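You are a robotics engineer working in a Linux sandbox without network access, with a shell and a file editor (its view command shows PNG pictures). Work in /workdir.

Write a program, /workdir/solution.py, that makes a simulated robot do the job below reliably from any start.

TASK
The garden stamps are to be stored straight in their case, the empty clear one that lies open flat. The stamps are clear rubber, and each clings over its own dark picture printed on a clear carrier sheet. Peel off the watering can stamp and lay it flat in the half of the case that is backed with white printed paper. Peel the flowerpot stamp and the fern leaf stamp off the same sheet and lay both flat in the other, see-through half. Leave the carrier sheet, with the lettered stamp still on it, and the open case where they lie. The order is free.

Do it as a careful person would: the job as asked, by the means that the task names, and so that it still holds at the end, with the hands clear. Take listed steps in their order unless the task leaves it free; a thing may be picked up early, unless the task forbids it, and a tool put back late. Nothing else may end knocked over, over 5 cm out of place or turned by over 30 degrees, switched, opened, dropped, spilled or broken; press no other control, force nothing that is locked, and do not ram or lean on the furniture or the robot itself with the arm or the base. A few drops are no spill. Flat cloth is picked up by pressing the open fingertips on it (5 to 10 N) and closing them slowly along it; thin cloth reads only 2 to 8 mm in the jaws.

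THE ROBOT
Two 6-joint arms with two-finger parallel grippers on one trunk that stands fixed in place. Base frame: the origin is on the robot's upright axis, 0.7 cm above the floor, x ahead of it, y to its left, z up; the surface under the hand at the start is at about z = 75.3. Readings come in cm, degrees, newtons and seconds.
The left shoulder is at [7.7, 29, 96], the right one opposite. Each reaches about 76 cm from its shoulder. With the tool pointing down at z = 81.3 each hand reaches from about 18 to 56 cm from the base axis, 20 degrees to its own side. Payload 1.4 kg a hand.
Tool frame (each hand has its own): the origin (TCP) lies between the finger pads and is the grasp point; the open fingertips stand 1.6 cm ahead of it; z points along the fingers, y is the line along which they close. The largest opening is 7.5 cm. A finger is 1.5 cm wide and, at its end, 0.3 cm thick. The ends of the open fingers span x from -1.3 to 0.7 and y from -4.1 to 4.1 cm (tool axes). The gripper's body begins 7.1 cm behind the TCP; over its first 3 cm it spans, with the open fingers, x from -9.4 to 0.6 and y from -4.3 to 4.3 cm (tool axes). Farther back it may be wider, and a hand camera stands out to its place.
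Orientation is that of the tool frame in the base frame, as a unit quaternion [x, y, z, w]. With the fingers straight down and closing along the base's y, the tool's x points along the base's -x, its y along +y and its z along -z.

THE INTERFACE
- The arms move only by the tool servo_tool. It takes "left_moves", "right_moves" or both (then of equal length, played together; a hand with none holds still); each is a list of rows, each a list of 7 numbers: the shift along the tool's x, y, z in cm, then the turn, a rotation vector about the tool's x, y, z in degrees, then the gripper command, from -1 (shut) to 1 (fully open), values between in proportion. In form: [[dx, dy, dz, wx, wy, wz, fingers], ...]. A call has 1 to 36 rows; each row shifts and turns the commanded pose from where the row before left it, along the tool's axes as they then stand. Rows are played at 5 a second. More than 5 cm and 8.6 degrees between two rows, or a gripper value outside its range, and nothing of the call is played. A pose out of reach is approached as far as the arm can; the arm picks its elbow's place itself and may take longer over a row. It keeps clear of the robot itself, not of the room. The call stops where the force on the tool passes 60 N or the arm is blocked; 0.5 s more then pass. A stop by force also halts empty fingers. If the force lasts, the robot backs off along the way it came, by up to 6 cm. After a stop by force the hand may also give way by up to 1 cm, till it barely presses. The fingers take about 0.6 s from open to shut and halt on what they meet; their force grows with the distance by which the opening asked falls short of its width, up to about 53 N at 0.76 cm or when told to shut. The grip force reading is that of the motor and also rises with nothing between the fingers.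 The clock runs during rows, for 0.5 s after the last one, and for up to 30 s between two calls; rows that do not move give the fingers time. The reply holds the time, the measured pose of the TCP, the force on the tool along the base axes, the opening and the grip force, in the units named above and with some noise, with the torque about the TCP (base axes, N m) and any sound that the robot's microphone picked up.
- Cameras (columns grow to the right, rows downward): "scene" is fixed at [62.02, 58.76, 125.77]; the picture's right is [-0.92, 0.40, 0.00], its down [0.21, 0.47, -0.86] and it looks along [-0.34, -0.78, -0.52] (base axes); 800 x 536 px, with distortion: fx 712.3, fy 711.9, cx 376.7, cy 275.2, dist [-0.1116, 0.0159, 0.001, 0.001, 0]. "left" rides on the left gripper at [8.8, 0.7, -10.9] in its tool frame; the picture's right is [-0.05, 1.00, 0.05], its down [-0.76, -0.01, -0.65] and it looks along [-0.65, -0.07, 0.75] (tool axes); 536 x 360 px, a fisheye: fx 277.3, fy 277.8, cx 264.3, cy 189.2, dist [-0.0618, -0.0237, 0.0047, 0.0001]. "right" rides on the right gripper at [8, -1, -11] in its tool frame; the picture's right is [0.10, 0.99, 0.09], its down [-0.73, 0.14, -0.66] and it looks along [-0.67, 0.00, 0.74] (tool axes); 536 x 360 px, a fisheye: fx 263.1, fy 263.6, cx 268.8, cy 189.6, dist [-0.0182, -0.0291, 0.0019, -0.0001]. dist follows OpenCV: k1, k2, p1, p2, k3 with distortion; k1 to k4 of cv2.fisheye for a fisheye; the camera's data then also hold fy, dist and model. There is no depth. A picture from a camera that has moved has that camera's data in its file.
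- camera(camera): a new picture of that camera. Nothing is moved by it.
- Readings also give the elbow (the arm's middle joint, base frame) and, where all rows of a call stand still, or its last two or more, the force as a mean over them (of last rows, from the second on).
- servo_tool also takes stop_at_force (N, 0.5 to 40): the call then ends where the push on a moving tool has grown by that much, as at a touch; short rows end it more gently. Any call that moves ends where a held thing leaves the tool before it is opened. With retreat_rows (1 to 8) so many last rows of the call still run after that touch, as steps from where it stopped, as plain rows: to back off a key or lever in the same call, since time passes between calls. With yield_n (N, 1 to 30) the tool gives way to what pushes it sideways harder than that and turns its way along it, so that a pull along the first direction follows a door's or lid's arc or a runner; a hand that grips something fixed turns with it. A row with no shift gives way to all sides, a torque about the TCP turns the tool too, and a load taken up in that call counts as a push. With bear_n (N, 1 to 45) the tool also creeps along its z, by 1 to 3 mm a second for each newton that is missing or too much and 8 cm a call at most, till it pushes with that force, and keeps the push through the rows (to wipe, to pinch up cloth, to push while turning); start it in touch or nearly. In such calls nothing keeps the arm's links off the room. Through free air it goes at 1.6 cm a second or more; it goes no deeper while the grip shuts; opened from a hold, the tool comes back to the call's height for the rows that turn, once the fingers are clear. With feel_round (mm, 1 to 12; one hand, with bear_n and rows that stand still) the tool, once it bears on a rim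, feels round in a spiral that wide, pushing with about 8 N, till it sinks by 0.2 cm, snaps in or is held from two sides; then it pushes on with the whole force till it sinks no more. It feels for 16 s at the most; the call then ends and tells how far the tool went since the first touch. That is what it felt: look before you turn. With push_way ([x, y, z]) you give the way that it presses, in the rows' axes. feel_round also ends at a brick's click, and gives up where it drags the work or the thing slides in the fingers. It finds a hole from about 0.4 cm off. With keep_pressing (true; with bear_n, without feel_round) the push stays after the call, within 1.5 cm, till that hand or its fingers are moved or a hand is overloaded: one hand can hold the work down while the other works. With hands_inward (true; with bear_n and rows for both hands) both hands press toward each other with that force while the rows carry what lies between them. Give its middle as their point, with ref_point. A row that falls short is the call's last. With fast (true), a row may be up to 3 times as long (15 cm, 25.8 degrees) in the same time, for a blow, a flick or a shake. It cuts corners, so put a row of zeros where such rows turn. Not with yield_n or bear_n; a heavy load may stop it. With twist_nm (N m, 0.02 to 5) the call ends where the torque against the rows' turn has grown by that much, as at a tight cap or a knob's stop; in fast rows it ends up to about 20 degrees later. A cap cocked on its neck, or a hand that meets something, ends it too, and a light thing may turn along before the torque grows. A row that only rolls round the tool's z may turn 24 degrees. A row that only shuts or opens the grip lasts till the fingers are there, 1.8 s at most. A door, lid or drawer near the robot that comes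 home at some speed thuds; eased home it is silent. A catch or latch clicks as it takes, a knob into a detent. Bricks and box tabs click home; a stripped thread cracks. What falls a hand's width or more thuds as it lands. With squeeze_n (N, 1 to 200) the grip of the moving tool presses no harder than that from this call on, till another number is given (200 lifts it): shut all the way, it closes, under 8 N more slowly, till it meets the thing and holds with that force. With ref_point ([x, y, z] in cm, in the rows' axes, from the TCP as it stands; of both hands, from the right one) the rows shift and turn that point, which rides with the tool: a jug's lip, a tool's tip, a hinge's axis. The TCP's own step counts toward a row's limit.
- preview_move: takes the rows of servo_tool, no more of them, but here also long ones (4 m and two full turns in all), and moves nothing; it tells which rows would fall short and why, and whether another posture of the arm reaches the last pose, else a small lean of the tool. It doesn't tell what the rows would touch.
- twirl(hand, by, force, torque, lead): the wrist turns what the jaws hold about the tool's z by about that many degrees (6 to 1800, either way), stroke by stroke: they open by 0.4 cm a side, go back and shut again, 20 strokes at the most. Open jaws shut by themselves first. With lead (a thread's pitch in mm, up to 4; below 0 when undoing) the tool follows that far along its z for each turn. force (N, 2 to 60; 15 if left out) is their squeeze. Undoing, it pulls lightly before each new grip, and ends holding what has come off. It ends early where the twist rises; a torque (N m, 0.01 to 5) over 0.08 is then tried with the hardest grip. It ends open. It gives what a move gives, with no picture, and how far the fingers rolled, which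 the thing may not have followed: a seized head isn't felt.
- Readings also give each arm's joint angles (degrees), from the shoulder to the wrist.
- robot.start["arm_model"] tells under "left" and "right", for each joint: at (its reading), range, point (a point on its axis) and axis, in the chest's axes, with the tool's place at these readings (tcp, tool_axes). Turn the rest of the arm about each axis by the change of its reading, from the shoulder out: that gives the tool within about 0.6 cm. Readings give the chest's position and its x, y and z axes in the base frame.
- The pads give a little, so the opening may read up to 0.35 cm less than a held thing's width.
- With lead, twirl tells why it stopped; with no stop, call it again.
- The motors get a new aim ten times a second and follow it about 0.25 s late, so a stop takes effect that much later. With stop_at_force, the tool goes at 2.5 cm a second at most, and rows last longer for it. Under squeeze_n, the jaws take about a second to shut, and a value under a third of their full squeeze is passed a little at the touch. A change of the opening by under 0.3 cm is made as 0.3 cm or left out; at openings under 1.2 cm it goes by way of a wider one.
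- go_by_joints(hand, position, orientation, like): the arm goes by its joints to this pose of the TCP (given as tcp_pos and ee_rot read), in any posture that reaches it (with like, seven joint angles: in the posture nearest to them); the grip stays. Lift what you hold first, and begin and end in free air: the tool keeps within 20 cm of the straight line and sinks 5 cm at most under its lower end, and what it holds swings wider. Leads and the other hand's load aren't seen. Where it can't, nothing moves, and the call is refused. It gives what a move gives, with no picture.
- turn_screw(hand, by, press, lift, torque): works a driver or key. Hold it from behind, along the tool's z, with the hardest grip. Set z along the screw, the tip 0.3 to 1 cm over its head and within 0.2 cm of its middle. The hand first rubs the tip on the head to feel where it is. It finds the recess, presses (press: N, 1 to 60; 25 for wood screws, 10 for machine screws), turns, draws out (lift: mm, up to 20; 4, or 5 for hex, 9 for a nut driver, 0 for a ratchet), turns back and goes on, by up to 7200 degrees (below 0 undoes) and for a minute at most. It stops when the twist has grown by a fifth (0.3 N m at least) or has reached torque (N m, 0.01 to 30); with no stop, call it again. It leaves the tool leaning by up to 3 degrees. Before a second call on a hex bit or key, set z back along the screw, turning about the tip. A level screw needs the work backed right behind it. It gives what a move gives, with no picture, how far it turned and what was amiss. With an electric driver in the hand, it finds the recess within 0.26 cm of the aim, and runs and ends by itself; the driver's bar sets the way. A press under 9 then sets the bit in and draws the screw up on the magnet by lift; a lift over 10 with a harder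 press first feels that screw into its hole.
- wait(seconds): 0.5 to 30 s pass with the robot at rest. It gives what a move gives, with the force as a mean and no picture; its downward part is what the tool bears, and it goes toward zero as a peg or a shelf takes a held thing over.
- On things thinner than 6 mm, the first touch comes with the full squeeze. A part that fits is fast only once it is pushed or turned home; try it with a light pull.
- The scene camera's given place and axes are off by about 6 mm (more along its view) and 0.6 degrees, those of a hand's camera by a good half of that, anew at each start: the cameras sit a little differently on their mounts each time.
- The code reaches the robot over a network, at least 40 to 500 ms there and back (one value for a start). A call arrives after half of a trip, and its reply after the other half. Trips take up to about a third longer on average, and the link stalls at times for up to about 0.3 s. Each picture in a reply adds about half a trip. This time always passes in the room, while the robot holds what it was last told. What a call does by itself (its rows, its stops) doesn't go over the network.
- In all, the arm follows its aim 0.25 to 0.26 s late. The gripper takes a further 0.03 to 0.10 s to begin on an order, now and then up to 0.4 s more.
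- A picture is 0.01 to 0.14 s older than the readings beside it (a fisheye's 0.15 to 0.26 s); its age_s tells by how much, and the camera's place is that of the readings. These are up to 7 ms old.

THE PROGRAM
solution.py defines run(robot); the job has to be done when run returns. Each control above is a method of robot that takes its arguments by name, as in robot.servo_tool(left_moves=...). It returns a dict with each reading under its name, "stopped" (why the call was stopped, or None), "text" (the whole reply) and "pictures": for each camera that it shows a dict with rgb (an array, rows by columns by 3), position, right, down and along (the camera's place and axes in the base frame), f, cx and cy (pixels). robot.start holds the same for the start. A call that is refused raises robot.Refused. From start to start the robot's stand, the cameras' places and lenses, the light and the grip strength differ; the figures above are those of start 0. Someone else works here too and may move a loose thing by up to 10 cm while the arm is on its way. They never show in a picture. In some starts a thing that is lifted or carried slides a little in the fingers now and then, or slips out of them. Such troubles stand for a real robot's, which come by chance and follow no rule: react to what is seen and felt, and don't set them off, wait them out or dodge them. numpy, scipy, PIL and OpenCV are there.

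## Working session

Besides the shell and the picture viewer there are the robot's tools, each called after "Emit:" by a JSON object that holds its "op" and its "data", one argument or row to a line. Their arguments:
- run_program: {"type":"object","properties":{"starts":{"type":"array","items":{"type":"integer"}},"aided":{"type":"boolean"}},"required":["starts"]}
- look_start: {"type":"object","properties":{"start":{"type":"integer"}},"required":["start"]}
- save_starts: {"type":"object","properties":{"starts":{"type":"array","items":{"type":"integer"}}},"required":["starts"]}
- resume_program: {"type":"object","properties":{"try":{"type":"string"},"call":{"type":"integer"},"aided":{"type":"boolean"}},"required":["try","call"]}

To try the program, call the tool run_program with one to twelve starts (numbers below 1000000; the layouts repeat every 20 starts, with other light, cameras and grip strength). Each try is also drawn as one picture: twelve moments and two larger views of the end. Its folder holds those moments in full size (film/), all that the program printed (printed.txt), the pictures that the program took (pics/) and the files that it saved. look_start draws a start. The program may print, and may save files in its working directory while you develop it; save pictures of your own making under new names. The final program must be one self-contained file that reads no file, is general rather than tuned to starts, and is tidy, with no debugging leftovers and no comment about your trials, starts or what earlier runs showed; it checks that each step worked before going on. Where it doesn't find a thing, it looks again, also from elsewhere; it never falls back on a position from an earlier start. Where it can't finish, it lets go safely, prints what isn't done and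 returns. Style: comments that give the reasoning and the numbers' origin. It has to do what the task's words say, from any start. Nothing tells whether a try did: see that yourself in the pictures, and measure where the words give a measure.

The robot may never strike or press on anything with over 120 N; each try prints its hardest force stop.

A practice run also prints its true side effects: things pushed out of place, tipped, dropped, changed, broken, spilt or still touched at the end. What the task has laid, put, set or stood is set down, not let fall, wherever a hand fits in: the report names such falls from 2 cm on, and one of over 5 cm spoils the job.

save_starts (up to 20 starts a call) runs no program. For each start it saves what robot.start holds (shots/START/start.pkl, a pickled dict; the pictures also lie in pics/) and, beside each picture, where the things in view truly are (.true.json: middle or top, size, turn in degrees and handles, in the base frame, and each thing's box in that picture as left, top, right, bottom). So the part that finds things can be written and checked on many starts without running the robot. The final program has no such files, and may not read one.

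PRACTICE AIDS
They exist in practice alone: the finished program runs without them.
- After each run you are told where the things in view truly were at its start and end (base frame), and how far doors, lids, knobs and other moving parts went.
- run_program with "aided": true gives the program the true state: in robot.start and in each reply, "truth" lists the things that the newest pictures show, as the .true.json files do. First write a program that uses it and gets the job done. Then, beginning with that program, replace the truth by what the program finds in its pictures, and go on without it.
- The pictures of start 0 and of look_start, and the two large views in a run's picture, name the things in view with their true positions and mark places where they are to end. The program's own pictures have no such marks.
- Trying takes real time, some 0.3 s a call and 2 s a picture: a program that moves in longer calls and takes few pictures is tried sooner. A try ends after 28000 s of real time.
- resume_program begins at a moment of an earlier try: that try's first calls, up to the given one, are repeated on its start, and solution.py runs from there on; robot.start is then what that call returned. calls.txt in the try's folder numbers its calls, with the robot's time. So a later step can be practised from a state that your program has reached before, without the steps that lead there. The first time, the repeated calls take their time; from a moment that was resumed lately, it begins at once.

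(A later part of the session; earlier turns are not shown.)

```bash
cd /workdir && cat src/c_vision.py
```

```text
# ------------------------------------------------------------------------------ seeing

class View:
    """A picture with its lens. `camera` is always the camera's pose in the frame of the points."""

    def __init__(self, picture):
        rgb = np.float32(picture['rgb']) + 4
        self.grey, self.tint = rgb.mean(axis=2), rgb[..., 0] - rgb[..., 2]
        # In logarithms, contrasts depend neither on the light's strength nor on its colour.
        self.log, self.warmth = np.log(self.grey), np.log(rgb[..., :2].mean(axis=2) / rgb[..., 2])
        axes = np.array([picture['right'], picture['down'], picture['along']]).T
        self.pose = pose(picture['position'], Rotation.from_matrix(axes).as_matrix())
        self.fisheye = picture['model'] == 'fisheye'
        self.dist = np.float64(picture['dist'])
        self.focal = np.array([picture['f'], picture['fy']])
        self.centre = np.array([picture['cx'], picture['cy']])
        rows, columns = self.grey.shape
        self.offsets = np.dstack(np.meshgrid(np.arange(columns), np.arange(rows))) - self.centre
        # `free` marks the usable pixels; a fisheye's corners are black.
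        self.free = np.uint8(norm(self.offsets, axis=2) < (columns / 2 - 15 if self.fisheye else np.inf))

    def pixels(self, points, camera):
        x, y, z = np.moveaxis(apply(inv(camera), points), -1, 0)
        k, r = self.dist, np.hypot(x, y) + 1e-9
        # The lens polynomials fold back far outside the picture, so the angle is capped out there.
        angle = np.minimum(np.arctan2(r, z), 1.3 if self.fisheye else 0.9)
        if self.fisheye:
            s = angle * np.polyval([*k[::-1], 1], angle ** 2) / r
            u, v = x * s, y * s
        else:
            x, y, r2 = x * np.tan(angle) / r, y * np.tan(angle) / r, np.tan(angle) ** 2
            s = np.polyval([k[4], k[1], k[0], 1], r2)
            u = x * s + 2 * k[2] * x * y + k[3] * (r2 + 2 * x * x)
            v = y * s + 2 * k[3] * x * y + k[2] * (r2 + 2 * y * y)
        return np.stack([u, v], axis=-1) * self.focal + self.centre

    def rays(self, window):
        spots = self.offsets[window] / self.focal
        undistort = cv2.fisheye.undistortPoints if self.fisheye else cv2.undistortPoints
        flat = undistort(spots.reshape(-1, 1, 2), np.eye(3), self.dist).reshape(spots.shape)
        return np.dstack([flat, np.ones(flat.shape[:2])])

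    def top_view(self, image, points, camera):
        """`image` at a grid of points, and which of them the picture shows."""
        at = np.float32(self.pixels(points, camera))
        shown = cv2.remap(np.float32(self.free), at, None, cv2.INTER_LINEAR) > 0.99
        return cv2.remap(blur(image, 0.7), at, None, cv2.INTER_LINEAR, borderMode=cv2.BORDER_REPLICATE), shown

    def hide(self, corners, camera):
        """Marks a convex block as in the way. Its edges bend in a fisheye, hence the midpoints."""
        corners = np.asarray(corners)
        points = (corners[:, None] + corners[None]).reshape(-1, 3) / 2
        cv2.fillConvexPoly(self.free, cv2.convexHull(np.int32(self.pixels(points, camera))), 0)


def correlate(image, shown, pattern, window, grain):
    """Normalised correlation of `pattern`, within `window`, with the shown part of `image`.

    `grain` is a contrast too faint to count, which keeps plain surfaces from matching. What is
    hidden lowers the score, so a sliver at the picture's border can't win.
    """
    def total(values, weights):
        return cv2.filter2D(np.float32(values * shown), -1, np.float32(weights * window), borderType=cv2.BORDER_CONSTANT)

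    pattern = pattern - pattern[window].mean()
    count, first = total(1, 1) + 1, total(image, 1)
    spread = np.maximum(total(image ** 2, 1) - first ** 2 / count, 0) + grain ** 2 * window.sum()
    return (total(image, pattern) - first * total(1, pattern) / count) / np.sqrt(spread) / norm(pattern[window])


def best_places(score, places, around, yaws):
    """The best of `places` for each yaw, best first. `score` maps the turned grid `around` to a score map."""
    found = []
    for yaw in yaws:
        scores = score(around @ turn([0, 0, yaw]))
        best = np.unravel_index(scores.argmax(), scores.shape)
        found.append((float(scores[best]), level(places[best], yaw)))
    return sorted(found, key=lambda item: -item[0])


def search_sheet(view, camera, reach, yaws):
    """Rough poses of the sheet within `reach` of the origin, from its pattern of small dark patches."""
    places = grid(reach + 8, reach + 8, 0.25)
    top, shown = view.top_view(view.log, places, camera)
    dark = blur(np.maximum(-cv2.morphologyEx(top, cv2.MORPH_BLACKHAT, np.ones((15, 15))), -0.9) * shown, 1)

    def score(points):
        window = (box(points[..., 0], points[..., 1], 4.4, 8.2) < 0) & (look_up(DRAWN, points) > 0)
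        return correlate(dark, shown, look_up(SOFT_SHADE, points), window, 0.055)

    return best_places(score, places, grid(9, 9, 0.25), yaws)


def fit_sheet(view, camera, tilt_known=False):
    """Refines the camera's pose in the sheet's frame till the drawn sheet covers the seen one.

    Returns the correlation of the prints and the pose. It is a Gauss-Newton fit on band-passed
    pictures, coarse to fine; each zone gets its own contrast, as a stamp pales its print.
    """
    first, match = camera, 0.0
    tilt_weight = 100 if tilt_known else 0.05
    prior = np.diag([0.1, 0.1, 0.1, tilt_weight, tilt_weight, 0.01])  # 1 / (expected error)^2
    for sigma in (6, 3, 1.2) if view.fisheye else (3, 1.2):
        fine = sigma < 2
        outline = np.maximum(view.pixels(grid(5.5, 9.9, 1.1).reshape(-1, 3), camera), 0).astype(int)
        (u0, v0), (u1, v1) = outline.min(axis=0), outline.max(axis=0)
        window = np.s_[v0:v1, u0:u1]
        if min(view.log[window].shape) < 12:
            return 0.0, camera
        rays = view.rays(window)
        for _ in range(8):
            turned = rays @ camera[:3, :3].T
            hits = camera[:3, 3] + turned * camera[2, 3] / np.maximum(-turned[..., 2:], 0.02)
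            valid = look_up(DRAWN, hits) * view.free[window]
            zone = look_up(ZONE, hits) * valid
            use = (zone > 0) & ((zone != EDGE_ZONE) | fine)
            if use.sum() < 300:
                return 0.0, camera
            seen, drawn = (blur_within(image, valid, sigma) - blur_within(image, valid, 3 * sigma)
                           for image in (view.log[window], blur(look_up(SHADE, hits, cv2.INTER_LINEAR), 0.7)))
            slope = np.stack(np.gradient(drawn)[::-1], axis=-1)[use]
            seen, drawn, zone, hits = seen[use], drawn[use], zone[use], hits[use]
            contrast = np.clip(np.bincount(zone, seen * drawn) / (np.bincount(zone, drawn ** 2) + 1e-6), 0.3, 2)[zone]
            drawn, slope = drawn * contrast, slope * contrast[:, None]
            prints = zone != EDGE_ZONE
            match = float(seen[prints] @ drawn[prints] / (norm(seen[prints]) * norm(drawn[prints]) + 1e-9))

            here = view.pixels(hits, camera)
            jacobian = np.stack([((here - view.pixels(hits, pose(d[:3], turn(d[3:])) @ camera)) * slope).sum(axis=1)
                                 for d in 0.01 * np.eye(6)], axis=1) / 0.01
            misfit = seen - drawn
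            # Outliers (glints, shadows) count less, and pixels blurred together count as one.
            weight = 1 / (1 + (misfit / (0.04 if fine else 0.1)) ** 2)
            weight /= 4 * np.pi * sigma ** 2 * max(np.mean(misfit ** 2), 0.02 ** 2)
            moved = camera @ inv(first)
            step = np.linalg.solve(jacobian.T @ (jacobian * weight[:, None]) + prior,
                                   jacobian.T @ (weight * misfit) - prior @ np.r_[moved[:3, 3], turn_vector(moved[:3, :3])])
            camera = pose(step[:3], turn(step[3:])) @ camera
            if abs(step * [5, 5, 5, 1, 1, 1]).max() < 0.02 * sigma ** 2:
                break
    return match, camera


def locate_sheet(view, camera, reach, yaws):
    """As `fit_sheet`, for a sheet that may lie up to `reach` from where `camera` has it."""
    guesses = []
    for height in (-1.5, 0, 1.5):  # the readings' heights are out by as much
        score, found = search_sheet(view, raised(camera, height), reach, yaws)[0]
        guesses.append((score, inv(found) @ raised(camera, height)))
    return fit_sheet(view, max(guesses, key=lambda guess: guess[0])[1])


def search_case(view, camera, reach, yaws):
    """Score and pose of the case: white paper beside a bare half with a thin bright rim.

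    Both have to match, since loose white card looks like the paper but has no rim next to it.
    """
    places = grid(reach + 15, reach + 15, 0.3)
    top, shown = view.top_view(view.log, places, camera)
    lines = blur(np.minimum(cv2.morphologyEx(top, cv2.MORPH_TOPHAT, np.ones((5, 5))), 0.3), 1)

    def score(points):
        x, y = points[..., 0], points[..., 1]
        rim = box(x, y, *CASE_HALF)
        paper_match = correlate(top - top.mean(), shown, 1.0 * ((rim < 0) & (y > -0.5)), rim < 2, 0.1)
        rim_match = correlate(lines, shown, np.exp(-(rim / 0.5) ** 2), (rim < 2) & (y < -2), 0.01)
        return np.sqrt(np.maximum(paper_match, 0) * np.maximum(rim_match, 0))

    return best_places(score, places, grid(19.5, 19.5, 0.3), yaws)[0]


CELL = 0.1  # cm per pixel of the top views in which rubber is sought


def print_is_bare(stamp, before, now):
    """Whether the stamp's print has darkened against its surroundings: without the rubber it does, by 0.16 to 0.3.

    `before` and `now` are a view and its camera in the sheet's frame each, from about the same place.
    """
    offsets = grid(4.5, 4.5, CELL)
    places = offsets + [*stamp.home, 0]
    (old, old_shown), (new, shown) = (view.top_view(view.log, places, camera) for view, camera in (before, now))
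    x, y, shown = offsets[..., 0], offsets[..., 1], shown & old_shown
    ink = shown & (stamp.picture(x, y) < -0.1)
    blank = shown & (abs(stamp.outline(x, y) - 0.8) < 0.4) & (look_up(SOFT_SHADE, places) > -0.05)
    return ink.any() and np.median((new - old)[blank]) - np.median((new - old)[ink]) > 0.08


def haze_on_mat(view, camera, places, sheet):
    """A top view that is about 1 under rubber and 0 elsewhere, and where it shows the sheet or its mat.

    All mixtures of ink and mat lie on one line of tint against brightness. Rubber lays a beige haze
    over both, which puts them off that line by 4 % of the mat's brightness.
    """
    on_sheet = clearance(places, [(sheet, sheet_outline)]) < 0
    # The blurred brightness is there because cameras render colour less sharply.
    terms = np.dstack([view.grey, blur(view.grey, 2), np.ones_like(view.grey), view.tint])
    samples, shown = view.top_view(terms, apply(sheet, grid(4.2, 7.8, CELL)), camera)
    if shown.mean() < 0.05:
        return np.zeros(on_sheet.shape), np.uint8(on_sheet)
    samples = bare = samples[shown]
    brightness = np.median(samples[:, 0])
    for _ in range(4):
        weights = np.r_[-np.linalg.lstsq(bare[:, :3], bare[:, 3], rcond=None)[0], 1] / (0.04 * brightness)
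        bare = samples[samples @ weights < 0.3]
    haze, top = (view.top_view(image, places, camera)[0] for image in (terms @ weights, view.log))
    like_mat = (abs(blur(top, 1) - np.log(brightness)) < 0.3) & (blur(haze, 2) < 2.5)
    return haze, cv2.morphologyEx(np.uint8(on_sheet | like_mat), cv2.MORPH_OPEN, disc(21))


def glints(top):
    """The thin bright lines of a top view, less those that run straight for 7 cm as wood grain does."""
    lines = blur(np.minimum(cv2.morphologyEx(top, cv2.MORPH_TOPHAT, disc(7)), 0.15), 1)
    long_lines = [cv2.morphologyEx(cv2.dilate(lines, disc(5)), cv2.MORPH_OPEN, np.ones(size))
                  for size in ((71, 1), (1, 71))]
    return np.maximum(lines - np.maximum(*long_lines), 0)


def steps(image, mask):
    """Steps as sharp as the rubber's edge, without the finer grain and the softer shadows."""
    return blur_within(image, mask, 2) - blur_within(image, mask, 9)


def search_stamp(stamp, view, camera, centre, sheet, others):
    """Score and pose of `stamp` near `centre`; all poses are in the case's frame.

    Clear rubber shows differently on each ground: on the dark desk and in the clear tray by its
    edges that face the camera and shine, on the mat and on the white paper by its beige haze.
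    """
    places = grid(9, 9, CELL) + [*centre, 0.15]
    (top, shown), (warmth, _) = (view.top_view(image, places, camera) for image in (view.log, view.warmth))
    shown &= camera[2, 3] > 0.3 * norm(camera[:3, 3] - places, axis=2)  # flatter views smear too much
    shown &= clearance(places, others + [(sheet, sheet_border)]) > 0.45
    haze, like_mat = haze_on_mat(view, camera, places, sheet)
    white_tray = box(places[..., 0], places[..., 1] - TRAY_Y, *TRAY_HALF)
    desk = shown & (white_tray > 0) & (cv2.dilate(like_mat, disc(7)) == 0)
    mat = shown & (white_tray > 0) & (cv2.erode(like_mat, disc(7)) > 0)
    paper = shown & (white_tray < -0.7)
    lines, haze, warmth = glints(top), steps(haze, mat), steps(warmth, paper)
    toward_camera = (camera[:2, 3] - centre) / norm(camera[:2, 3] - centre)

    def score(points):
        edge = stamp.outline(points[..., 0], points[..., 1]) - RUBBER_MARGIN
        facing = np.dstack(np.gradient(edge, CELL)) @ toward_camera
        shine = np.exp(-(edge / 0.16) ** 2) * np.clip(0.5 + 1.5 * facing, 0, 1)
        window, whole = edge < 0.8, np.ones(edge.shape)
        matches = [correlate(lines, desk, shine, window, 0.008),
                   correlate(haze, mat, steps((edge < 0) + shine, whole), window, 0.07),
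                   correlate(warmth, paper, steps(edge < 0, whole), window, 0.0012)]
        return norm(np.maximum(matches, 0), axis=0)  # the shares of the grounds add up in squares

    return best_places(score, places, grid(4.8, 4.8, CELL), range(0, 360, 5))[0]
```

```bash
cd /workdir && cat src/d_hand.py
```

```text
# ------------------------------------------------------------------------------ the hands

# The nib is the fingertips' corner on the camera's side (tool frame). It is their lowest point
# when they lean away from the robot, so all poses of a hand are poses of its nib.
NIB = np.array([0.6, 0.0, 1.6])
WIDE_OPEN = 7.5
JAW_STIFFNESS = 53 / 0.76  # N for each cm by which the jaws are kept from the opening asked


def stance(position, yaw, lean):
    """The nib's pose with the fingers closing across the heading `yaw` and leaning along it."""
    return pose(position, turn([0, 0, yaw]) @ turn([0, 180 - lean, 0]))


def gripper_blocks(width, margin=0.25):
    """Convex blocks, in the nib's frame, that cover the fingers and the gripper's body."""
    sections = [(margin, 1.2, 0.25), (-2.4, 2.6, 0.6), (-6.5, 6.5, 2.4), (-8.7, 10, 2.4)]  # z, breadth, thickness
    for side in (1, -1):
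        for pair in zip(sections, sections[1:]):
            yield [(x, side * (width / 2 + y), z) for z, breadth, thickness in pair
                   for x in (margin, -breadth - margin) for y in (-margin, thickness + margin)]
    yield [(x, y, z) for x in (0.3, -10.5) for y in (-5, 5) for z in (-8, -12)]


def fit_fingers(view, mount, width):
    """Shifts the camera's mount till drawn fingertips cover the seen ones. Returns misfit and mount."""
    def silhouette(shift, side, pixels):
        sections = ((0, (0, -1.08), (0.035, 0.3)), (-2.4, (0.06, -3.3), (0.035, 0.69)))
        wedge = [(x, side * (width / 2 + y), z) for z, xs, ys in sections for x in xs for y in ys]
        corners = view.pixels(wedge, pose(shift) @ mount)
        hull = corners[cv2.convexHull(np.float32(corners), returnPoints=False)[:, 0]]
        sides = np.roll(hull, -1, axis=0) - hull
        normals = sides[:, ::-1] * [1, -1] / norm(sides, axis=1)[:, None]
        outside = (pixels @ normals.T - (hull * normals).sum(axis=1)).max(axis=-1)
        return cv2.GaussianBlur(np.clip(0.5 - outside, 0, 1), (0, 0), 0.9)

    def misfit(shift):
        errors = []
        for side, pixels in patches:
            grey, inside = view.grey[pixels[..., 1], pixels[..., 0]].ravel(), silhouette(shift, side, pixels).ravel()
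            ramp = (pixels - pixels.mean(axis=(0, 1))).reshape(-1, 2)  # the background may shade off
            terms = np.c_[inside, 1 - inside, (1 - inside)[:, None] * ramp]
            levels = np.linalg.lstsq(terms, grey, rcond=None)[0]
            errors.append((terms @ levels - grey) / max(levels[1] - levels[0], 1))
        return np.concatenate(errors)

    tips = np.array([[0, width / 2, 0], [0, -width / 2, 0]])
    seen, patches = view.pixels(tips, mount), []
    for side, tip in zip((1, -1), seen):  # each dark tip is sought within 25 pixels, some 1.3 cm
        u, v = np.int32(tip.round())
        pixels = np.dstack(np.meshgrid(np.arange(u - 16, u + 17), np.arange(v - 8, v + 22)))
        scores = cv2.matchTemplate(view.grey[v - 33:v + 47, u - 41:u + 42],
                                   -np.float32(silhouette(np.zeros(3), side, pixels)), cv2.TM_CCOEFF_NORMED)
        offset = np.array(cv2.minMaxLoc(scores)[3]) - 25
        tip += offset
        patches.append((side, pixels + offset))
    rough = least_squares(lambda shift: (view.pixels(tips, pose(shift) @ mount) - seen).ravel(), np.zeros(3)).x
    fit = least_squares(misfit, rough, loss='soft_l1', f_scale=0.1, max_nfev=20)
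    return float(fit.fun.std()), pose(fit.x) @ mount


class Arm:
    """One arm's kinematics and springiness."""
    JOINTS = [0, 1, 3, 4, 5, 6]  # the third of the seven readings is a fixed joint
    STIFFNESS = np.array([8000, 8000, 8000, 1000, 1000, 1000])  # N cm per radian: torque over lag

    def __init__(self, start, side):
        model = start['arm_model'][side]
        chest = pose(start['chest position'], np.array(start['chest axes']).T)
        self.zero = np.array(model['at'])[self.JOINTS]
        self.points = apply(chest, model['point'])[self.JOINTS]
        self.axes = np.array(model['axis'])[self.JOINTS] @ chest[:3, :3].T
        self.nib = chest @ pose(model['tcp'], np.array(model['tool_axes']).T) @ pose(NIB)
        self.low, self.high = (np.array(model['range'])[self.JOINTS] + [3, -3]).T
        self.low[2] = 22  # the elbow is straight at 14 degrees

    def forward(self, angles):
        """The nib's pose and its Jacobian."""
        frame, points, axes = np.eye(4), [], []
        for point, axis, rotation in zip(self.points, self.axes, turn(self.axes * (angles - self.zero)[:, None])):
            points.append(apply(frame, point))
            axes.append(frame[:3, :3] @ axis)
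            frame = frame @ pose(point - rotation @ point, rotation)
        nib = frame @ self.nib
        return nib, np.vstack([np.cross(axes, nib[:3, 3] - points).T, np.transpose(axes)])

    def solve(self, target, angles=(30, 50, 70, 40, 90, 0)):
        """The allowed angles that come nearest to `target`."""
        angles, weight = np.float64(angles), np.array([1, 1, 1, 20, 20, 20])  # 20 cm: the hand's length
        for _ in range(30):
            nib, jacobian = self.forward(angles)
            error = np.r_[target[:3, 3] - nib[:3, 3], np.radians(turn_vector(target[:3, :3] @ nib[:3, :3].T))]
            room = np.radians(np.clip([self.low - angles, self.high - angles], -20, 20))
            step = np.degrees(lsq_linear(jacobian * weight[:, None], error * weight, tuple(room), 'bvls').x)
            angles = angles + step
            if abs(step).max() < 0.05:
                break
        return angles

    def reaches(self, target):
        """Whether `target` leaves every joint some room for corrections."""
        angles = self.solve(target)
        return min((angles - self.low).min(), (self.high - angles).min()) > 4

    def straining(self, held, force, moment=(0, 0, 0)):
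        """The aim that makes the nib, held at `held`, exert just this force and moment.

        Simply aiming lower would also push sideways, and drag the light mat along.
        """
        angles = self.solve(held)
        torques = self.forward(angles)[1].T @ np.r_[force, moment]
        return self.forward(angles + np.degrees(torques / self.STIFFNESS))[0]


class Hand:
    """One gripper. `aim` is its commanded pose, `read` the motors' reading, `nib` where it truly is."""

    def __init__(self, robot, side, hands):
        self.robot, self.side, self.hands = robot, side, hands
        self.arm = Arm(robot.start, side)
        self.note(robot.start)
        self.aim, self.opening = self.read, WIDE_OPEN
        self.load = None  # the flat width of the stamp between the jaws
        self.mount = self.given_mount = inv(self.read) @ View(robot.start['pictures'][side]).pose
        self.twist = np.eye(3)  # the reading's error of tilt, in the tool's axes

    def note(self, reply):
        rotation = Rotation.from_quat(reply[f'{self.side}_ee_rot']).as_matrix()
        self.read = pose(reply[f'{self.side}_tcp_pos'], rotation) @ pose(NIB)
        self.width, self.grip_force = reply[f'{self.side}_gripper_width'], reply[f'{self.side}_grip_force']
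        # A stop, or a pose that the robot can't take, changes what it holds as commanded.
        if 'commanded pose is now' in reply['text'] or f'{self.side} hand out of reach' in reply['text']:
            self.aim = self.read

    @property
    def nib(self):
        return self.read @ pose(rotation=self.twist)

    @property
    def camera(self):
        return self.nib @ self.mount

    @property
    def resisted(self):
        """Whether something keeps the jaws apart. Flat rubber does; arched rubber is too soft."""
        return self.width > self.opening + 0.15 and self.grip_force > 7  # sliding fingertips cost up to 6 N

    def as_read(self, target):
        return target @ pose(rotation=self.twist.T)

    def send(self, aim, pace=2.5, swing=6, rest=0, **options):
        """Moves the aim straight to `aim`, by `pace` cm and `swing` degrees a row, within the arm's reach."""
        way, spin = aim[:3, 3] - self.aim[:3, 3], turn_vector(self.aim[:3, :3].T @ aim[:3, :3])
        count = int(np.clip(np.ceil(max(norm(way) / pace, norm(spin) / swing)), 1, 36 - rest))
        fingers = float(np.clip(2 * self.opening / WIDE_OPEN - 1, -1, 1))
        rows, last, angles = [], self.aim, self.arm.solve(self.aim)
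        for share in np.arange(1, count + 1) / count:
            angles = self.arm.solve(pose(self.aim[:3, 3] + share * way, self.aim[:3, :3] @ turn(share * spin)), angles)
            here = self.arm.forward(angles)[0]
            step = pose(NIB) @ inv(last) @ here @ pose(-NIB)
            rows.append([*step[:3, 3].tolist(), *turn_vector(step[:3, :3]).tolist(), fingers])
            last = here
        reply = self.robot.servo_tool(**{f'{self.side}_moves': rows + rest * [[0] * 6 + [fingers]]}, **options)
        self.aim = last
        for hand in self.hands:
            hand.note(reply)
        return reply

    def bring(self, aim, **how):
        """As `send`, but all the way: the robot takes a stamp that gives in the jaws for a lost one, and stops."""
        for _ in range(5):
            stopped = self.send(aim, **how)['stopped']
            if not stopped:
                return
            if 'held thing' not in stopped:
                break
        raise HeldUp(f'the {self.side} arm is held up ({stopped})')

    def go(self, target, **how):
        self.bring(self.as_read(target), **how)

    def nudge(self, way, spin=(0, 0, 0), **how):
        self.bring(pose(self.aim[:3, 3] + way, turn(spin) @ self.aim[:3, :3]), **how)

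    def set_fingers(self, opening, rest=1, **options):
        self.opening = opening
        self.bring(self.aim, rest=rest, **options)

    def look(self):
        view = View(self.robot.camera(camera=self.side)['pictures'][self.side])
        self.read = view.pose @ inv(self.given_mount)
        for block in gripper_blocks(self.width):
            view.hide(block, self.mount)
        return view

    def least_lean(self, position, yaw, least=14):
        """The least lean at which the hand can work at `position`, or None.

        Leaning lengthens the reach; past 48 degrees the hand's camera would meet the desk.
        """
        for lean in range(least, 49, 2):
            if all(self.arm.reaches(self.as_read(raised(stance(position, yaw, lean), z))) for z in (-1.5, 3.5)):
                return lean
        return None

    def touch_down(self, where):
        """Sinks onto the surface, steering out the joints' lag. Returns the miss.

        `where` gives the nib's target, anew at each step. The force reading is mostly friction,
        so the touch is known by the nib no longer following its aim.
        """
        target, stalled, trail = where(), 0, []
        for _ in range(30):
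            miss, height = (self.nib - target)[:3, 3], self.read[2, 3]
            spin = turn_vector(target[:3, :3] @ self.nib[:3, :3].T)
            gain = 0.6 if miss[2] > 0.35 else 0  # steering in touch would drag the work
            drop = 0.6 if miss[2] > 1.5 else 0.4
            self.nudge([*(-gain * miss[:2]), -drop], 0.7 * gain * spin, pace=0.12, swing=0.5)
            stalled = stalled + drop if height - self.read[2, 3] < 0.3 * drop else 0
            target = where()
            trail.append((self.nib - target)[:3, 3])
            # Joint friction alone can hold the nib back for 1 cm of aim, or 2 cm after it has risen,
            # so the higher it stands above the expected surface, the longer it has to stall.
            if stalled > np.interp(trail[-1][2], (0.15, 0.2, 0.6, 1.5), (0.3, 1.1, 1.1, 3)):
                break
        # The fingertips stay where they first touched, though the reading creeps on as the arm flexes.
        return next(miss for miss in trail if miss[2] < trail[-1][2] + 0.15)

    def lift_off(self):
        """Takes the strain off the arm, then rises just clear, so that the fingers drag nothing along."""
        height = self.read[2, 3]
        self.bring(self.read, pace=0.4, swing=1.5)
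        for _ in range(6):
            self.nudge([0, 0, 0.4])
            if self.read[2, 3] > height + 0.45:  # the first 0.3 cm are only the arm unbending
                break
```

```bash
cd /workdir && cat src/e_job.py
```

```text
# ------------------------------------------------------------------------------ the job

HOVER = 4.5  # the nib's height for aiming, from which even a far leaning hand sees the sheet well
CARRY = 3    # a stamp droops by up to 2 cm and has to clear the 0.7 cm rim; a lost one falls little
PRESS = 6    # N on the sheet while the jaws close, or they ride up over the 3 mm of rubber
ATTEMPTS = 8
SHEET_MATCH = 0.6  # least scores that count as found: midway between those of the
CASE_MATCH = 0.5   # things themselves and those of the best look-alikes on the desk
STAMP_MATCH = 0.5
MARGIN = 0.1       # by this much more, a score is trusted without a second look


class Find(NamedTuple):
    score: float
    place: np.ndarray  # a stamp's pose in the frame of the sheet, or else of the case
    on_sheet: bool


class Grip(NamedTuple):
    cost: float      # of much lean, a turned wrist, little room for a finger, and pinching crosswise
    nib: np.ndarray  # where the nib lands, in the stamp's frame
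    opening: float
    width: float     # of the stamp between the jaws


def home_of(stamp):
    return Find(1, pose([*stamp.home, 0]), True)


def at_home(stamp, find):
    """Whether the stamp is on its print, as nearly as the search tells; it may take the fern's stem for its tip."""
    return find.on_sheet and norm(find.place[:2, 3] - stamp.home) < 0.4 and abs(find.place[0, 1]) < 0.12


def may_cling(find):
    """Rubber clings anew wherever it is pressed onto the sheet."""
    return find.on_sheet and sheet_outline(*find.place[:2, 3]) < 0


def in_its_tray(stamp, find):
    points = grid(4, 4, CELL)
    x, y, _ = apply(find.place, points[stamp.outline(points[..., 0], points[..., 1]) < RUBBER_MARGIN]).T
    return not find.on_sheet and box(x, y - stamp.spot[1], *TRAY_HALF).max() < -0.3


def peeling_strokes(arm, stamp, foot, attempt):
    """Aims that work a pinched stamp loose, ever harder. `foot` is where the nib stands.

    A straight pull would lift sheet and mat along with the stamp. So the fingertips keep holding
    the sheet down and prise an edge of the stamp up against it.
    """
    heading = turn([0, 0, yaw_of(foot)])
    if stamp.slim:
        # Rolling onto one fingertip raises the other end, which yields at 50 to 100 N cm. The square
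        # stem slips less than the round tip; the light press keeps the arm from leaping at the release.
        for side in (1, -1) if attempt % 3 == 2 else (-1, 1):
            for moment in range(30, 131, 10):
                yield arm.straining(foot, (0, 0, -PRESS / 3), heading @ [side * moment, 0, 0])
    else:  # rocking on the nib bends the pinched edge up; it yields at 7 to 10 degrees
        for tip in (7, 0, 8, 0, 10, 0, 12, 0):
            yield arm.straining(pose(foot[:3, 3], turn(heading @ [0, -tip, 0]) @ foot[:3, :3]), (0, 0, -PRESS))


class Job:
    """`sheet` and `case` are their poses as last seen; `finds` holds where each stamp was last seen."""

    def __init__(self, robot):
        self.robot, self.hands = robot, []
        self.hands += [Hand(robot, side, self.hands) for side in ('left', 'right')]
        self.sheet = self.case = None
        self.finds = {stamp: home_of(stamp) for stamp in STAMPS}
        self.calibrated, self.working = [], None

    # -- finding things

    def park(self, hand):
        """Up, then aside: out of the other hand's way and out of the scene camera's view of the work."""
        rest = stance([30, 28 if hand.side == 'left' else -28, 92], 0, 15)
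        if hand.read[2, 3] < rest[2, 3] - 6:
            hand.nudge([-2, 0, 5])
        if norm(hand.read[:3, 3] - rest[:3, 3]) > 3:
            hand.bring(rest, rest=1)

    def read_desk(self, view, camera):
        """Searches a whole picture for the sheet and the case. Returns whether it showed each."""
        desk = pose([45, 0, 76])  # the middle of what the arms reach, at about the desk's height
        for _, guess in search_sheet(view, inv(desk) @ camera, 30, range(0, 360, 8))[:3]:
            match, fitted = fit_sheet(view, inv(desk @ guess) @ camera, tilt_known=not view.fisheye)
            if match > SHEET_MATCH:
                sheet = camera @ inv(fitted)
                self.sheet = level(sheet[:3, 3], yaw_of(sheet))
                desk[2, 3] = sheet[2, 3]
                break
        rough = desk @ search_case(view, inv(desk) @ camera, 30, range(0, 360, 6))[1]
        score, correction = search_case(view, inv(rough) @ camera, 2, range(-3, 4))
        if score > CASE_MATCH:
            self.case = rough @ correction
        return np.array([match > SHEET_MATCH, score > CASE_MATCH])

    def look_over_desk(self):
        """Finds the sheet and the case with the scene camera, or failing that with the hands' cameras."""
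        for hand in self.hands:
            self.park(hand)
        view = View(self.robot.camera(camera='scene')['pictures']['scene'])
        seen = self.read_desk(view, view.pose)
        for hand in sorted(self.hands, key=lambda hand: bool(hand.load)):
            if seen.all():
                return
            for x in (32, 40, 48):
                hand.bring(stance([x, 5 if hand.side == 'left' else -5, 90], 0, 14), rest=2)
                seen |= self.read_desk(hand.look(), hand.camera)
            self.park(hand)
        if not seen.all():
            raise Trouble('the carrier sheet or the open case is nowhere to be seen')

    def fix_sheet(self, hand, camera):
        """Fixes the sheet's pose against this hand's readings, from its camera's pose in the sheet's frame.

        The sheet lies level, so a tilt that it seems to have is the reading's error.
        """
        nib = camera @ inv(hand.mount)
        heading = turn([0, 0, yaw_of(hand.read) - yaw_of(nib)])
        self.sheet = pose(hand.read[:3, 3] - heading @ nib[:3, 3], heading)
        self.case[2, 3] = self.sheet[2, 3]  # the trays' floors are level with the sheet
        hand.twist = hand.read[:3, :3].T @ heading @ nib[:3, :3]

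    def sight_sheet(self, hand, reach=5, yaws=(-6, 0, 6)):
        """Fixes the sheet's pose anew. Returns the view and its camera in the sheet's frame, or None."""
        view = hand.look()
        match, camera = locate_sheet(view, inv(self.sheet) @ hand.camera, reach, yaws)
        if match < SHEET_MATCH:
            return None
        self.fix_sheet(hand, camera)
        return view, camera

    def sight_case(self, hand):
        """Fixes the case's pose anew. Returns the view and its camera in the case's frame, or None."""
        view = hand.look()
        # The case tells little about the camera's height and tilt; the sheet does, if it is in view.
        match, camera = locate_sheet(view, inv(self.sheet) @ hand.camera, 5, (-6, 0, 6))
        if match > SHEET_MATCH + 2 * MARGIN:
            self.fix_sheet(hand, camera)
        score, found = search_case(view, inv(self.case) @ hand.camera, 12, range(-36, 37, 3))
        if score < CASE_MATCH:
            return None
        self.case = self.case @ found
        return view, inv(self.case) @ hand.camera

    def survey_sheet(self, hand, stamp):
        """Looks from high over the sheet, where the fingertips show against the plain mat beyond it."""
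        for _ in range(4):
            behind_tips = apply(self.sheet, [0, stamp.home[1] / 2, 0]) + [10, 0, 0]
            for lean in range(20, 42, 2):
                target = stance(behind_tips, 0, lean)
                to_camera = target[:3, :3] @ hand.given_mount[:3, 3]
                target = pose(9 * to_camera / to_camera[2]) @ target
                if hand.arm.reaches(hand.as_read(target)):
                    break
            hand.opening = WIDE_OPEN
            hand.go(target, rest=2)
            if hand not in self.calibrated:
                self.calibrate(hand)
            before = self.sheet
            if not self.sight_sheet(hand, 12, range(-36, 37, 6)):
                self.look_over_desk()
            elif norm((self.sheet - before)[:3, 3]) < 4:
                return
        raise Trouble('the hand\'s camera does not find the carrier sheet')

    def calibrate(self, hand):
        """The fingertips lie up to 1 cm from where the camera's data put them, so they are measured."""
        fits = []
        for way in ([0, 2, 1.5], [0, -4, 0], [0, 2, -1.5]):
            fits.append(fit_fingers(hand.look(), hand.given_mount, hand.width))
            if len(fits) == 1 and fits[0][0] < 0.1:  # more than this means clutter behind the tips
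                break
            hand.nudge(way, rest=2)
        hand.mount = min(fits, key=lambda fit: fit[0])[1]
        self.calibrated.append(hand)

    def frame_of(self, find):
        return (self.sheet if find.on_sheet else self.case) @ find.place

    def others(self, stamp, frame=np.eye(4)):
        """Pose, in `frame`, and shape of all that stands out from the surface besides `stamp`."""
        things = [(self.sheet, lettering), (self.case, case_walls)]
        things += [(self.frame_of(find), other.outline) for other, find in self.finds.items() if other is not stamp]
        return [(inv(frame) @ place, shape) for place, shape in things]

    def seek_at(self, hand, stamp, centre):
        """Looks down at `centre` (case's frame) for the stamp."""
        for _ in range(2):
            place = apply(self.case, [*centre, 6])
            hand.opening = WIDE_OPEN
            hand.go(stance(place, 0, hand.least_lean(place, 0, least=4) or 40), rest=2)
            on_sheet = box(*centre, *CASE_HALF) > 0
            sight = self.sight_sheet(hand) if on_sheet else self.sight_case(hand)
            if sight:
                sheet = inv(self.case) @ self.sheet
                score, found = search_stamp(stamp, sight[0], inv(self.case) @ hand.camera, centre, sheet,
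                                            self.others(stamp, self.case))
                on_sheet = on_sheet and box(*found[:2, 3], *CASE_HALF) > -1
                return Find(score, inv(sheet) @ found if on_sheet else found, on_sheet)
            self.look_over_desk()
        return self.finds[stamp]._replace(score=0)

    def seek(self, hand, stamp, laid):
        """Looks for the stamp where it should be, then along the way between its print and its tray.

        If it shows nowhere, the answer is the place where it was last seen, with a score of 0.
        """
        home, last = ((inv(self.case) @ self.frame_of(find))[:2, 3] for find in (home_of(stamp), self.finds[stamp]))
        spot = np.array(stamp.spot)
        centres = [spot, spot + (-1.5, 2)] if laid else [last - (1, 0)]
        best = self.finds[stamp]._replace(score=0)
        for centre in centres + [home + share * (spot - home) for share in (0.1, 0.3, 0.55, 0.8, 1.1)]:
            find = self.seek_at(hand, stamp, centre)
            if find.score > max(best.score, STAMP_MATCH):
                best = find
            if best.score > STAMP_MATCH + MARGIN:
                break
        return best

    # -- handling

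    def plan_grips(self, hand, stamp, shift=0, slack=1):
        """The ways in which this hand can pinch the stamp where it lies.

        Each fingertip lands up to `slack` from the stamp, but no nearer to another thing than to it.
        """
        frame, gaps = self.frame_of(self.finds[stamp]), np.arange(0.15, slack + 0.01, 0.05)
        for quarter in range(4):
            yaw, width = (yaw_of(frame) + 90 * quarter + 180) % 360 - 180, stamp.widths[quarter % 2]
            jaws = level(frame[:3, 3], yaw) @ pose([stamp.grip + shift, 0, 0])
            lean = hand.least_lean(jaws[:3, 3], yaw) if abs(yaw) < 120 else None
            if lean is None:
                continue
            rooms = [np.minimum(gaps, clearance(apply(jaws, np.outer(width / 2 + gaps + 0.3, (0, side, 0))),
                                                self.others(stamp))) for side in (1, -1)]
            left, right = gaps[np.argmax(rooms, axis=1)]
            cramped = max(0.3 - np.max(rooms, axis=1).min(), 0)
            # The leaning fingertip meets the rubber with a V whose middle lies ahead of the nib.
            ahead = 0.08 / np.tan(np.radians(2 * lean)) if stamp.slim else 0
            target = stance(apply(jaws, [-ahead, (left - right) / 2, 0]), yaw, lean)
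            cost = lean + abs(yaw) / 4 + 100 * cramped + 40 * (quarter % 2)
            yield Grip(cost, inv(frame) @ target, width + left + right, width)

    def choose_hand(self, stamp):
        """Readies the hand with the best grip; between equals, the one that is there already."""
        costs = {hand: min((grip.cost for grip in self.plan_grips(hand, stamp)), default=np.inf) for hand in self.hands}
        hand, other = sorted(self.hands, key=lambda hand: costs[hand] + norm((hand.read - self.sheet)[:3, 3]) / 50)
        if hand is not self.working:
            self.park(other)
            self.survey_sheet(hand, stamp)
            self.working = hand
        return hand

    def hover(self, hand, stamp, shift, slack):
        """Brings the open fingers over the stamp. Returns the grip that they are set for."""
        find = self.finds[stamp]
        for _ in range(5):
            grip = min(self.plan_grips(hand, stamp, shift, slack), key=lambda grip: grip.cost, default=None)
            if grip is None:
                raise Trouble('it lies out of reach')
            target, hand.opening = self.frame_of(find) @ grip.nib, grip.opening
            hand.go(raised(target, HOVER), rest=2, squeeze_n=200)
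            if not (self.sight_sheet(hand) if find.on_sheet else self.sight_case(hand)):
                self.look_over_desk()
                self.survey_sheet(hand, stamp)
            elif norm((self.frame_of(find) @ grip.nib - target)[:3, 3]) < 1:
                return grip
        raise Trouble('the hand\'s camera loses it close by')

    def stand_on(self, hand, find, grip, tolerance):
        """Sets the open fingertips down for `grip`, anew if they miss it, and presses them on.

        Returns the sights of the sheet on the way down. They are needed because the readings'
        error changes by up to 0.13 cm for each cm of height.
        """
        def target():
            if find.on_sheet:
                view = hand.look()
                match, camera = fit_sheet(view, inv(self.sheet) @ hand.camera)
                if match > SHEET_MATCH:
                    sights.append((view, camera))
                if match > SHEET_MATCH + MARGIN:  # the last views of a far leaning hand are too flat
                    self.fix_sheet(hand, camera)
            return self.frame_of(find) @ grip.nib

        sights = []
        for tries_left in range(4, -1, -1):
            miss = hand.touch_down(target)
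            along, across, _ = abs(turn([0, 0, -yaw_of(hand.nib)]) @ miss)
            if (along < tolerance and across < 0.3) or not tries_left:
                break
            hand.lift_off()
            hand.nudge([*-miss[:2], 3], pace=0.3)
        hand.bring(hand.arm.straining(hand.read, (0, 0, -PRESS)), pace=0.3)
        return sights

    def pinch(self, hand, stamp, attempt):
        """Closes till the stamp is squeezed or, if it is loose, arches and holds by its spring.

        Jaws that hit the rubber fast or hard climb over it, most of all over the fern's points.
        So they close in the gripper's smallest steps, and try another squeeze after a failure.
        """
        narrowest, squeeze = (0.63 * hand.load, 12) if stamp.slim else (hand.load - 0.8, (30, 45, 20)[attempt % 3])
        for opening in np.arange(narrowest, hand.opening - 0.3, 0.32)[::-1]:
            hand.set_fingers(opening, squeeze_n=squeeze)
            if hand.resisted and hand.width - opening > 0.15 + squeeze / JAW_STIFFNESS:
                break

    def work_loose(self, hand, stamp, attempt):
        """Works at the pinched stamp till it gives way between the jaws."""
        foot = hand.read
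        for aim in peeling_strokes(hand.arm, stamp, foot, attempt):
            hand.send(aim, pace=0.4, swing=1.5, rest=7 if stamp.slim else 0)  # given time, it yields to less
            if not hand.resisted:
                break
        if stamp.slim:  # back on both tips, so that neither rides over the loose fern
            hand.bring(hand.arm.straining(foot, (0, 0, -PRESS / 2)), pace=0.4, swing=1.5)
            self.pinch(hand, stamp, attempt)

    def take_hold(self, hand, stamp, attempt):
        """Pinches the stamp and works it loose. Returns the sights of the sheet on the way down.

        While it holds fast, the grip is shifted: the fern's points are only 0.4 cm wide and may lie
        to either side, and the others yield the sooner the nearer to the edge they are pinched.
        """
        find = self.finds[stamp]
        for shift in (0, -0.3, 0.3) if stamp.slim else (0, -0.15, -0.3):
            # After a failed attempt the stamp's place is less certain, so the jaws open wider.
            grip = self.hover(hand, stamp, shift, 1.0 if attempt else 0.6)
            sights = self.stand_on(hand, find, grip, 0.15 if stamp.slim else 0.2)
            hand.load = grip.width
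            self.pinch(hand, stamp, attempt)
            if not may_cling(find):
                return sights
            if hand.resisted and hand.width > grip.width - 0.15:  # any less, and the jaws are on a slope
                self.work_loose(hand, stamp, attempt)
            if not hand.resisted or grip.width != stamp.widths[0]:  # crosswise, even a loose stamp stays flat
                return sights
            self.let_go(hand)
        raise Setback('it holds fast')

    def let_go(self, hand):
        """Opens just clear of the surface: fingers that opened while pressing would shove it."""
        if hand.resisted:  # what still clings would take the sheet up with it
            hand.set_fingers(hand.width + 0.3)
        hand.lift_off()
        hand.set_fingers(min(hand.load + 1.4, WIDE_OPEN), rest=2, squeeze_n=200)
        hand.load = None
        hand.nudge([0, 0, HOVER], pace=0.8)

    def put_back(self, hand):
        """Sets down whatever the jaws may hold, right where they are."""
        below = pose([*hand.nib[:2, 3], self.sheet[2, 3]], hand.nib[:3, :3])
        hand.touch_down(lambda: below)
        self.let_go(hand)

    def came_away(self, hand, stamp, sights):
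        """Whether the raised hand has parted the stamp from the sheet, as far as its camera can tell."""
        view = hand.look()
        match, camera = locate_sheet(view, inv(self.sheet) @ hand.camera, 5, (-6, 0, 6))
        if match < SHEET_MATCH:
            return not hand.resisted
        if hand.resisted and (camera @ inv(hand.mount))[2, 3] < 1:  # the sheet has come up with it
            return False
        self.fix_sheet(hand, camera)
        if not (sights and at_home(stamp, self.finds[stamp])):
            return True
        return print_is_bare(stamp, min(sights, key=lambda sight: norm((sight[1] - camera)[:3, 3])), (view, camera))

    def lift(self, hand, stamp, attempt):
        """Peels the stamp off what it lies on."""
        sights = self.take_hold(hand, stamp, attempt)
        foot = hand.nib
        hand.lift_off()
        hand.go(raised(foot, CARRY), pace=0.6, rest=2)
        if may_cling(self.finds[stamp]) and not self.came_away(hand, stamp, sights):
            self.put_back(hand)
            raise Setback('it stays on the sheet')

    def lay_down(self, hand, stamp):
        """Carries the stamp low to its tray, sets it on the floor there and pats it flat."""
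        lean = min(np.degrees(np.arccos(-hand.nib[2, 2])), 26)  # or the camera would meet the case's rim

        def target():
            return stance(apply(self.case, [*stamp.spot, 0]), (yaw_of(self.case) + 45) % 90 - 45, lean)

        for _ in range(3):
            hand.go(pose([2, 0, CARRY]) @ target(), pace=1.5, rest=2)
            if not self.sight_case(hand):
                self.look_over_desk()
            elif norm(target()[:2, 3] - hand.read[:2, 3]) < 5:
                break
        # Coming down backward trails a drooping stamp out flat instead of standing it on end.
        hand.go(raised(target(), 2), pace=0.5)
        hand.touch_down(target)
        foot = hand.nib
        self.let_go(hand)
        # The pinched part tends to stay arched till it is touched from above.
        hand.set_fingers(0.6, rest=3)
        hand.touch_down(lambda: pose([0.3, 0, 0.3]) @ foot)
        hand.lift_off()
        hand.nudge([0, 0, HOVER], pace=0.8)

    def store(self, stamp):
        """Brings one stamp into its tray, following it up wherever it gets to."""
        if self.sheet is None or self.case is None:
            self.look_over_desk()
        for attempt in range(ATTEMPTS):
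            hand, lifted = self.choose_hand(stamp), False
            try:
                self.lift(hand, stamp, attempt)
                lifted = True
                self.lay_down(hand, stamp)
            except HeldUp:
                self.withdraw()
            except Setback:
                pass
            find = self.seek(hand, stamp, lifted)
            if not find.score and not self.finds[stamp].score:
                raise Trouble('it is nowhere to be seen')
            self.finds[stamp] = find._replace(place=home_of(stamp).place) if at_home(stamp, find) else find
            if in_its_tray(stamp, find):
                return
        raise Trouble('it does not stay in the fingers')

    def withdraw(self):
        """Leaves both hands empty and clear of the work, as far as they can move."""
        for hand in self.hands:
            try:
                if hand.load:
                    self.put_back(hand)
                self.park(hand)
            except (Trouble, self.robot.Refused) as trouble:
                print(f'Not done: clearing the {hand.side} hand away, because {trouble}.')


def run(robot):
    job = Job(robot)
    for stamp in STAMPS:
        try:
            job.store(stamp)
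        except (Trouble, robot.Refused) as trouble:
            print(f'Not done: the {stamp.name} stamp, because {trouble}.')
            job.withdraw()
    job.withdraw()
```

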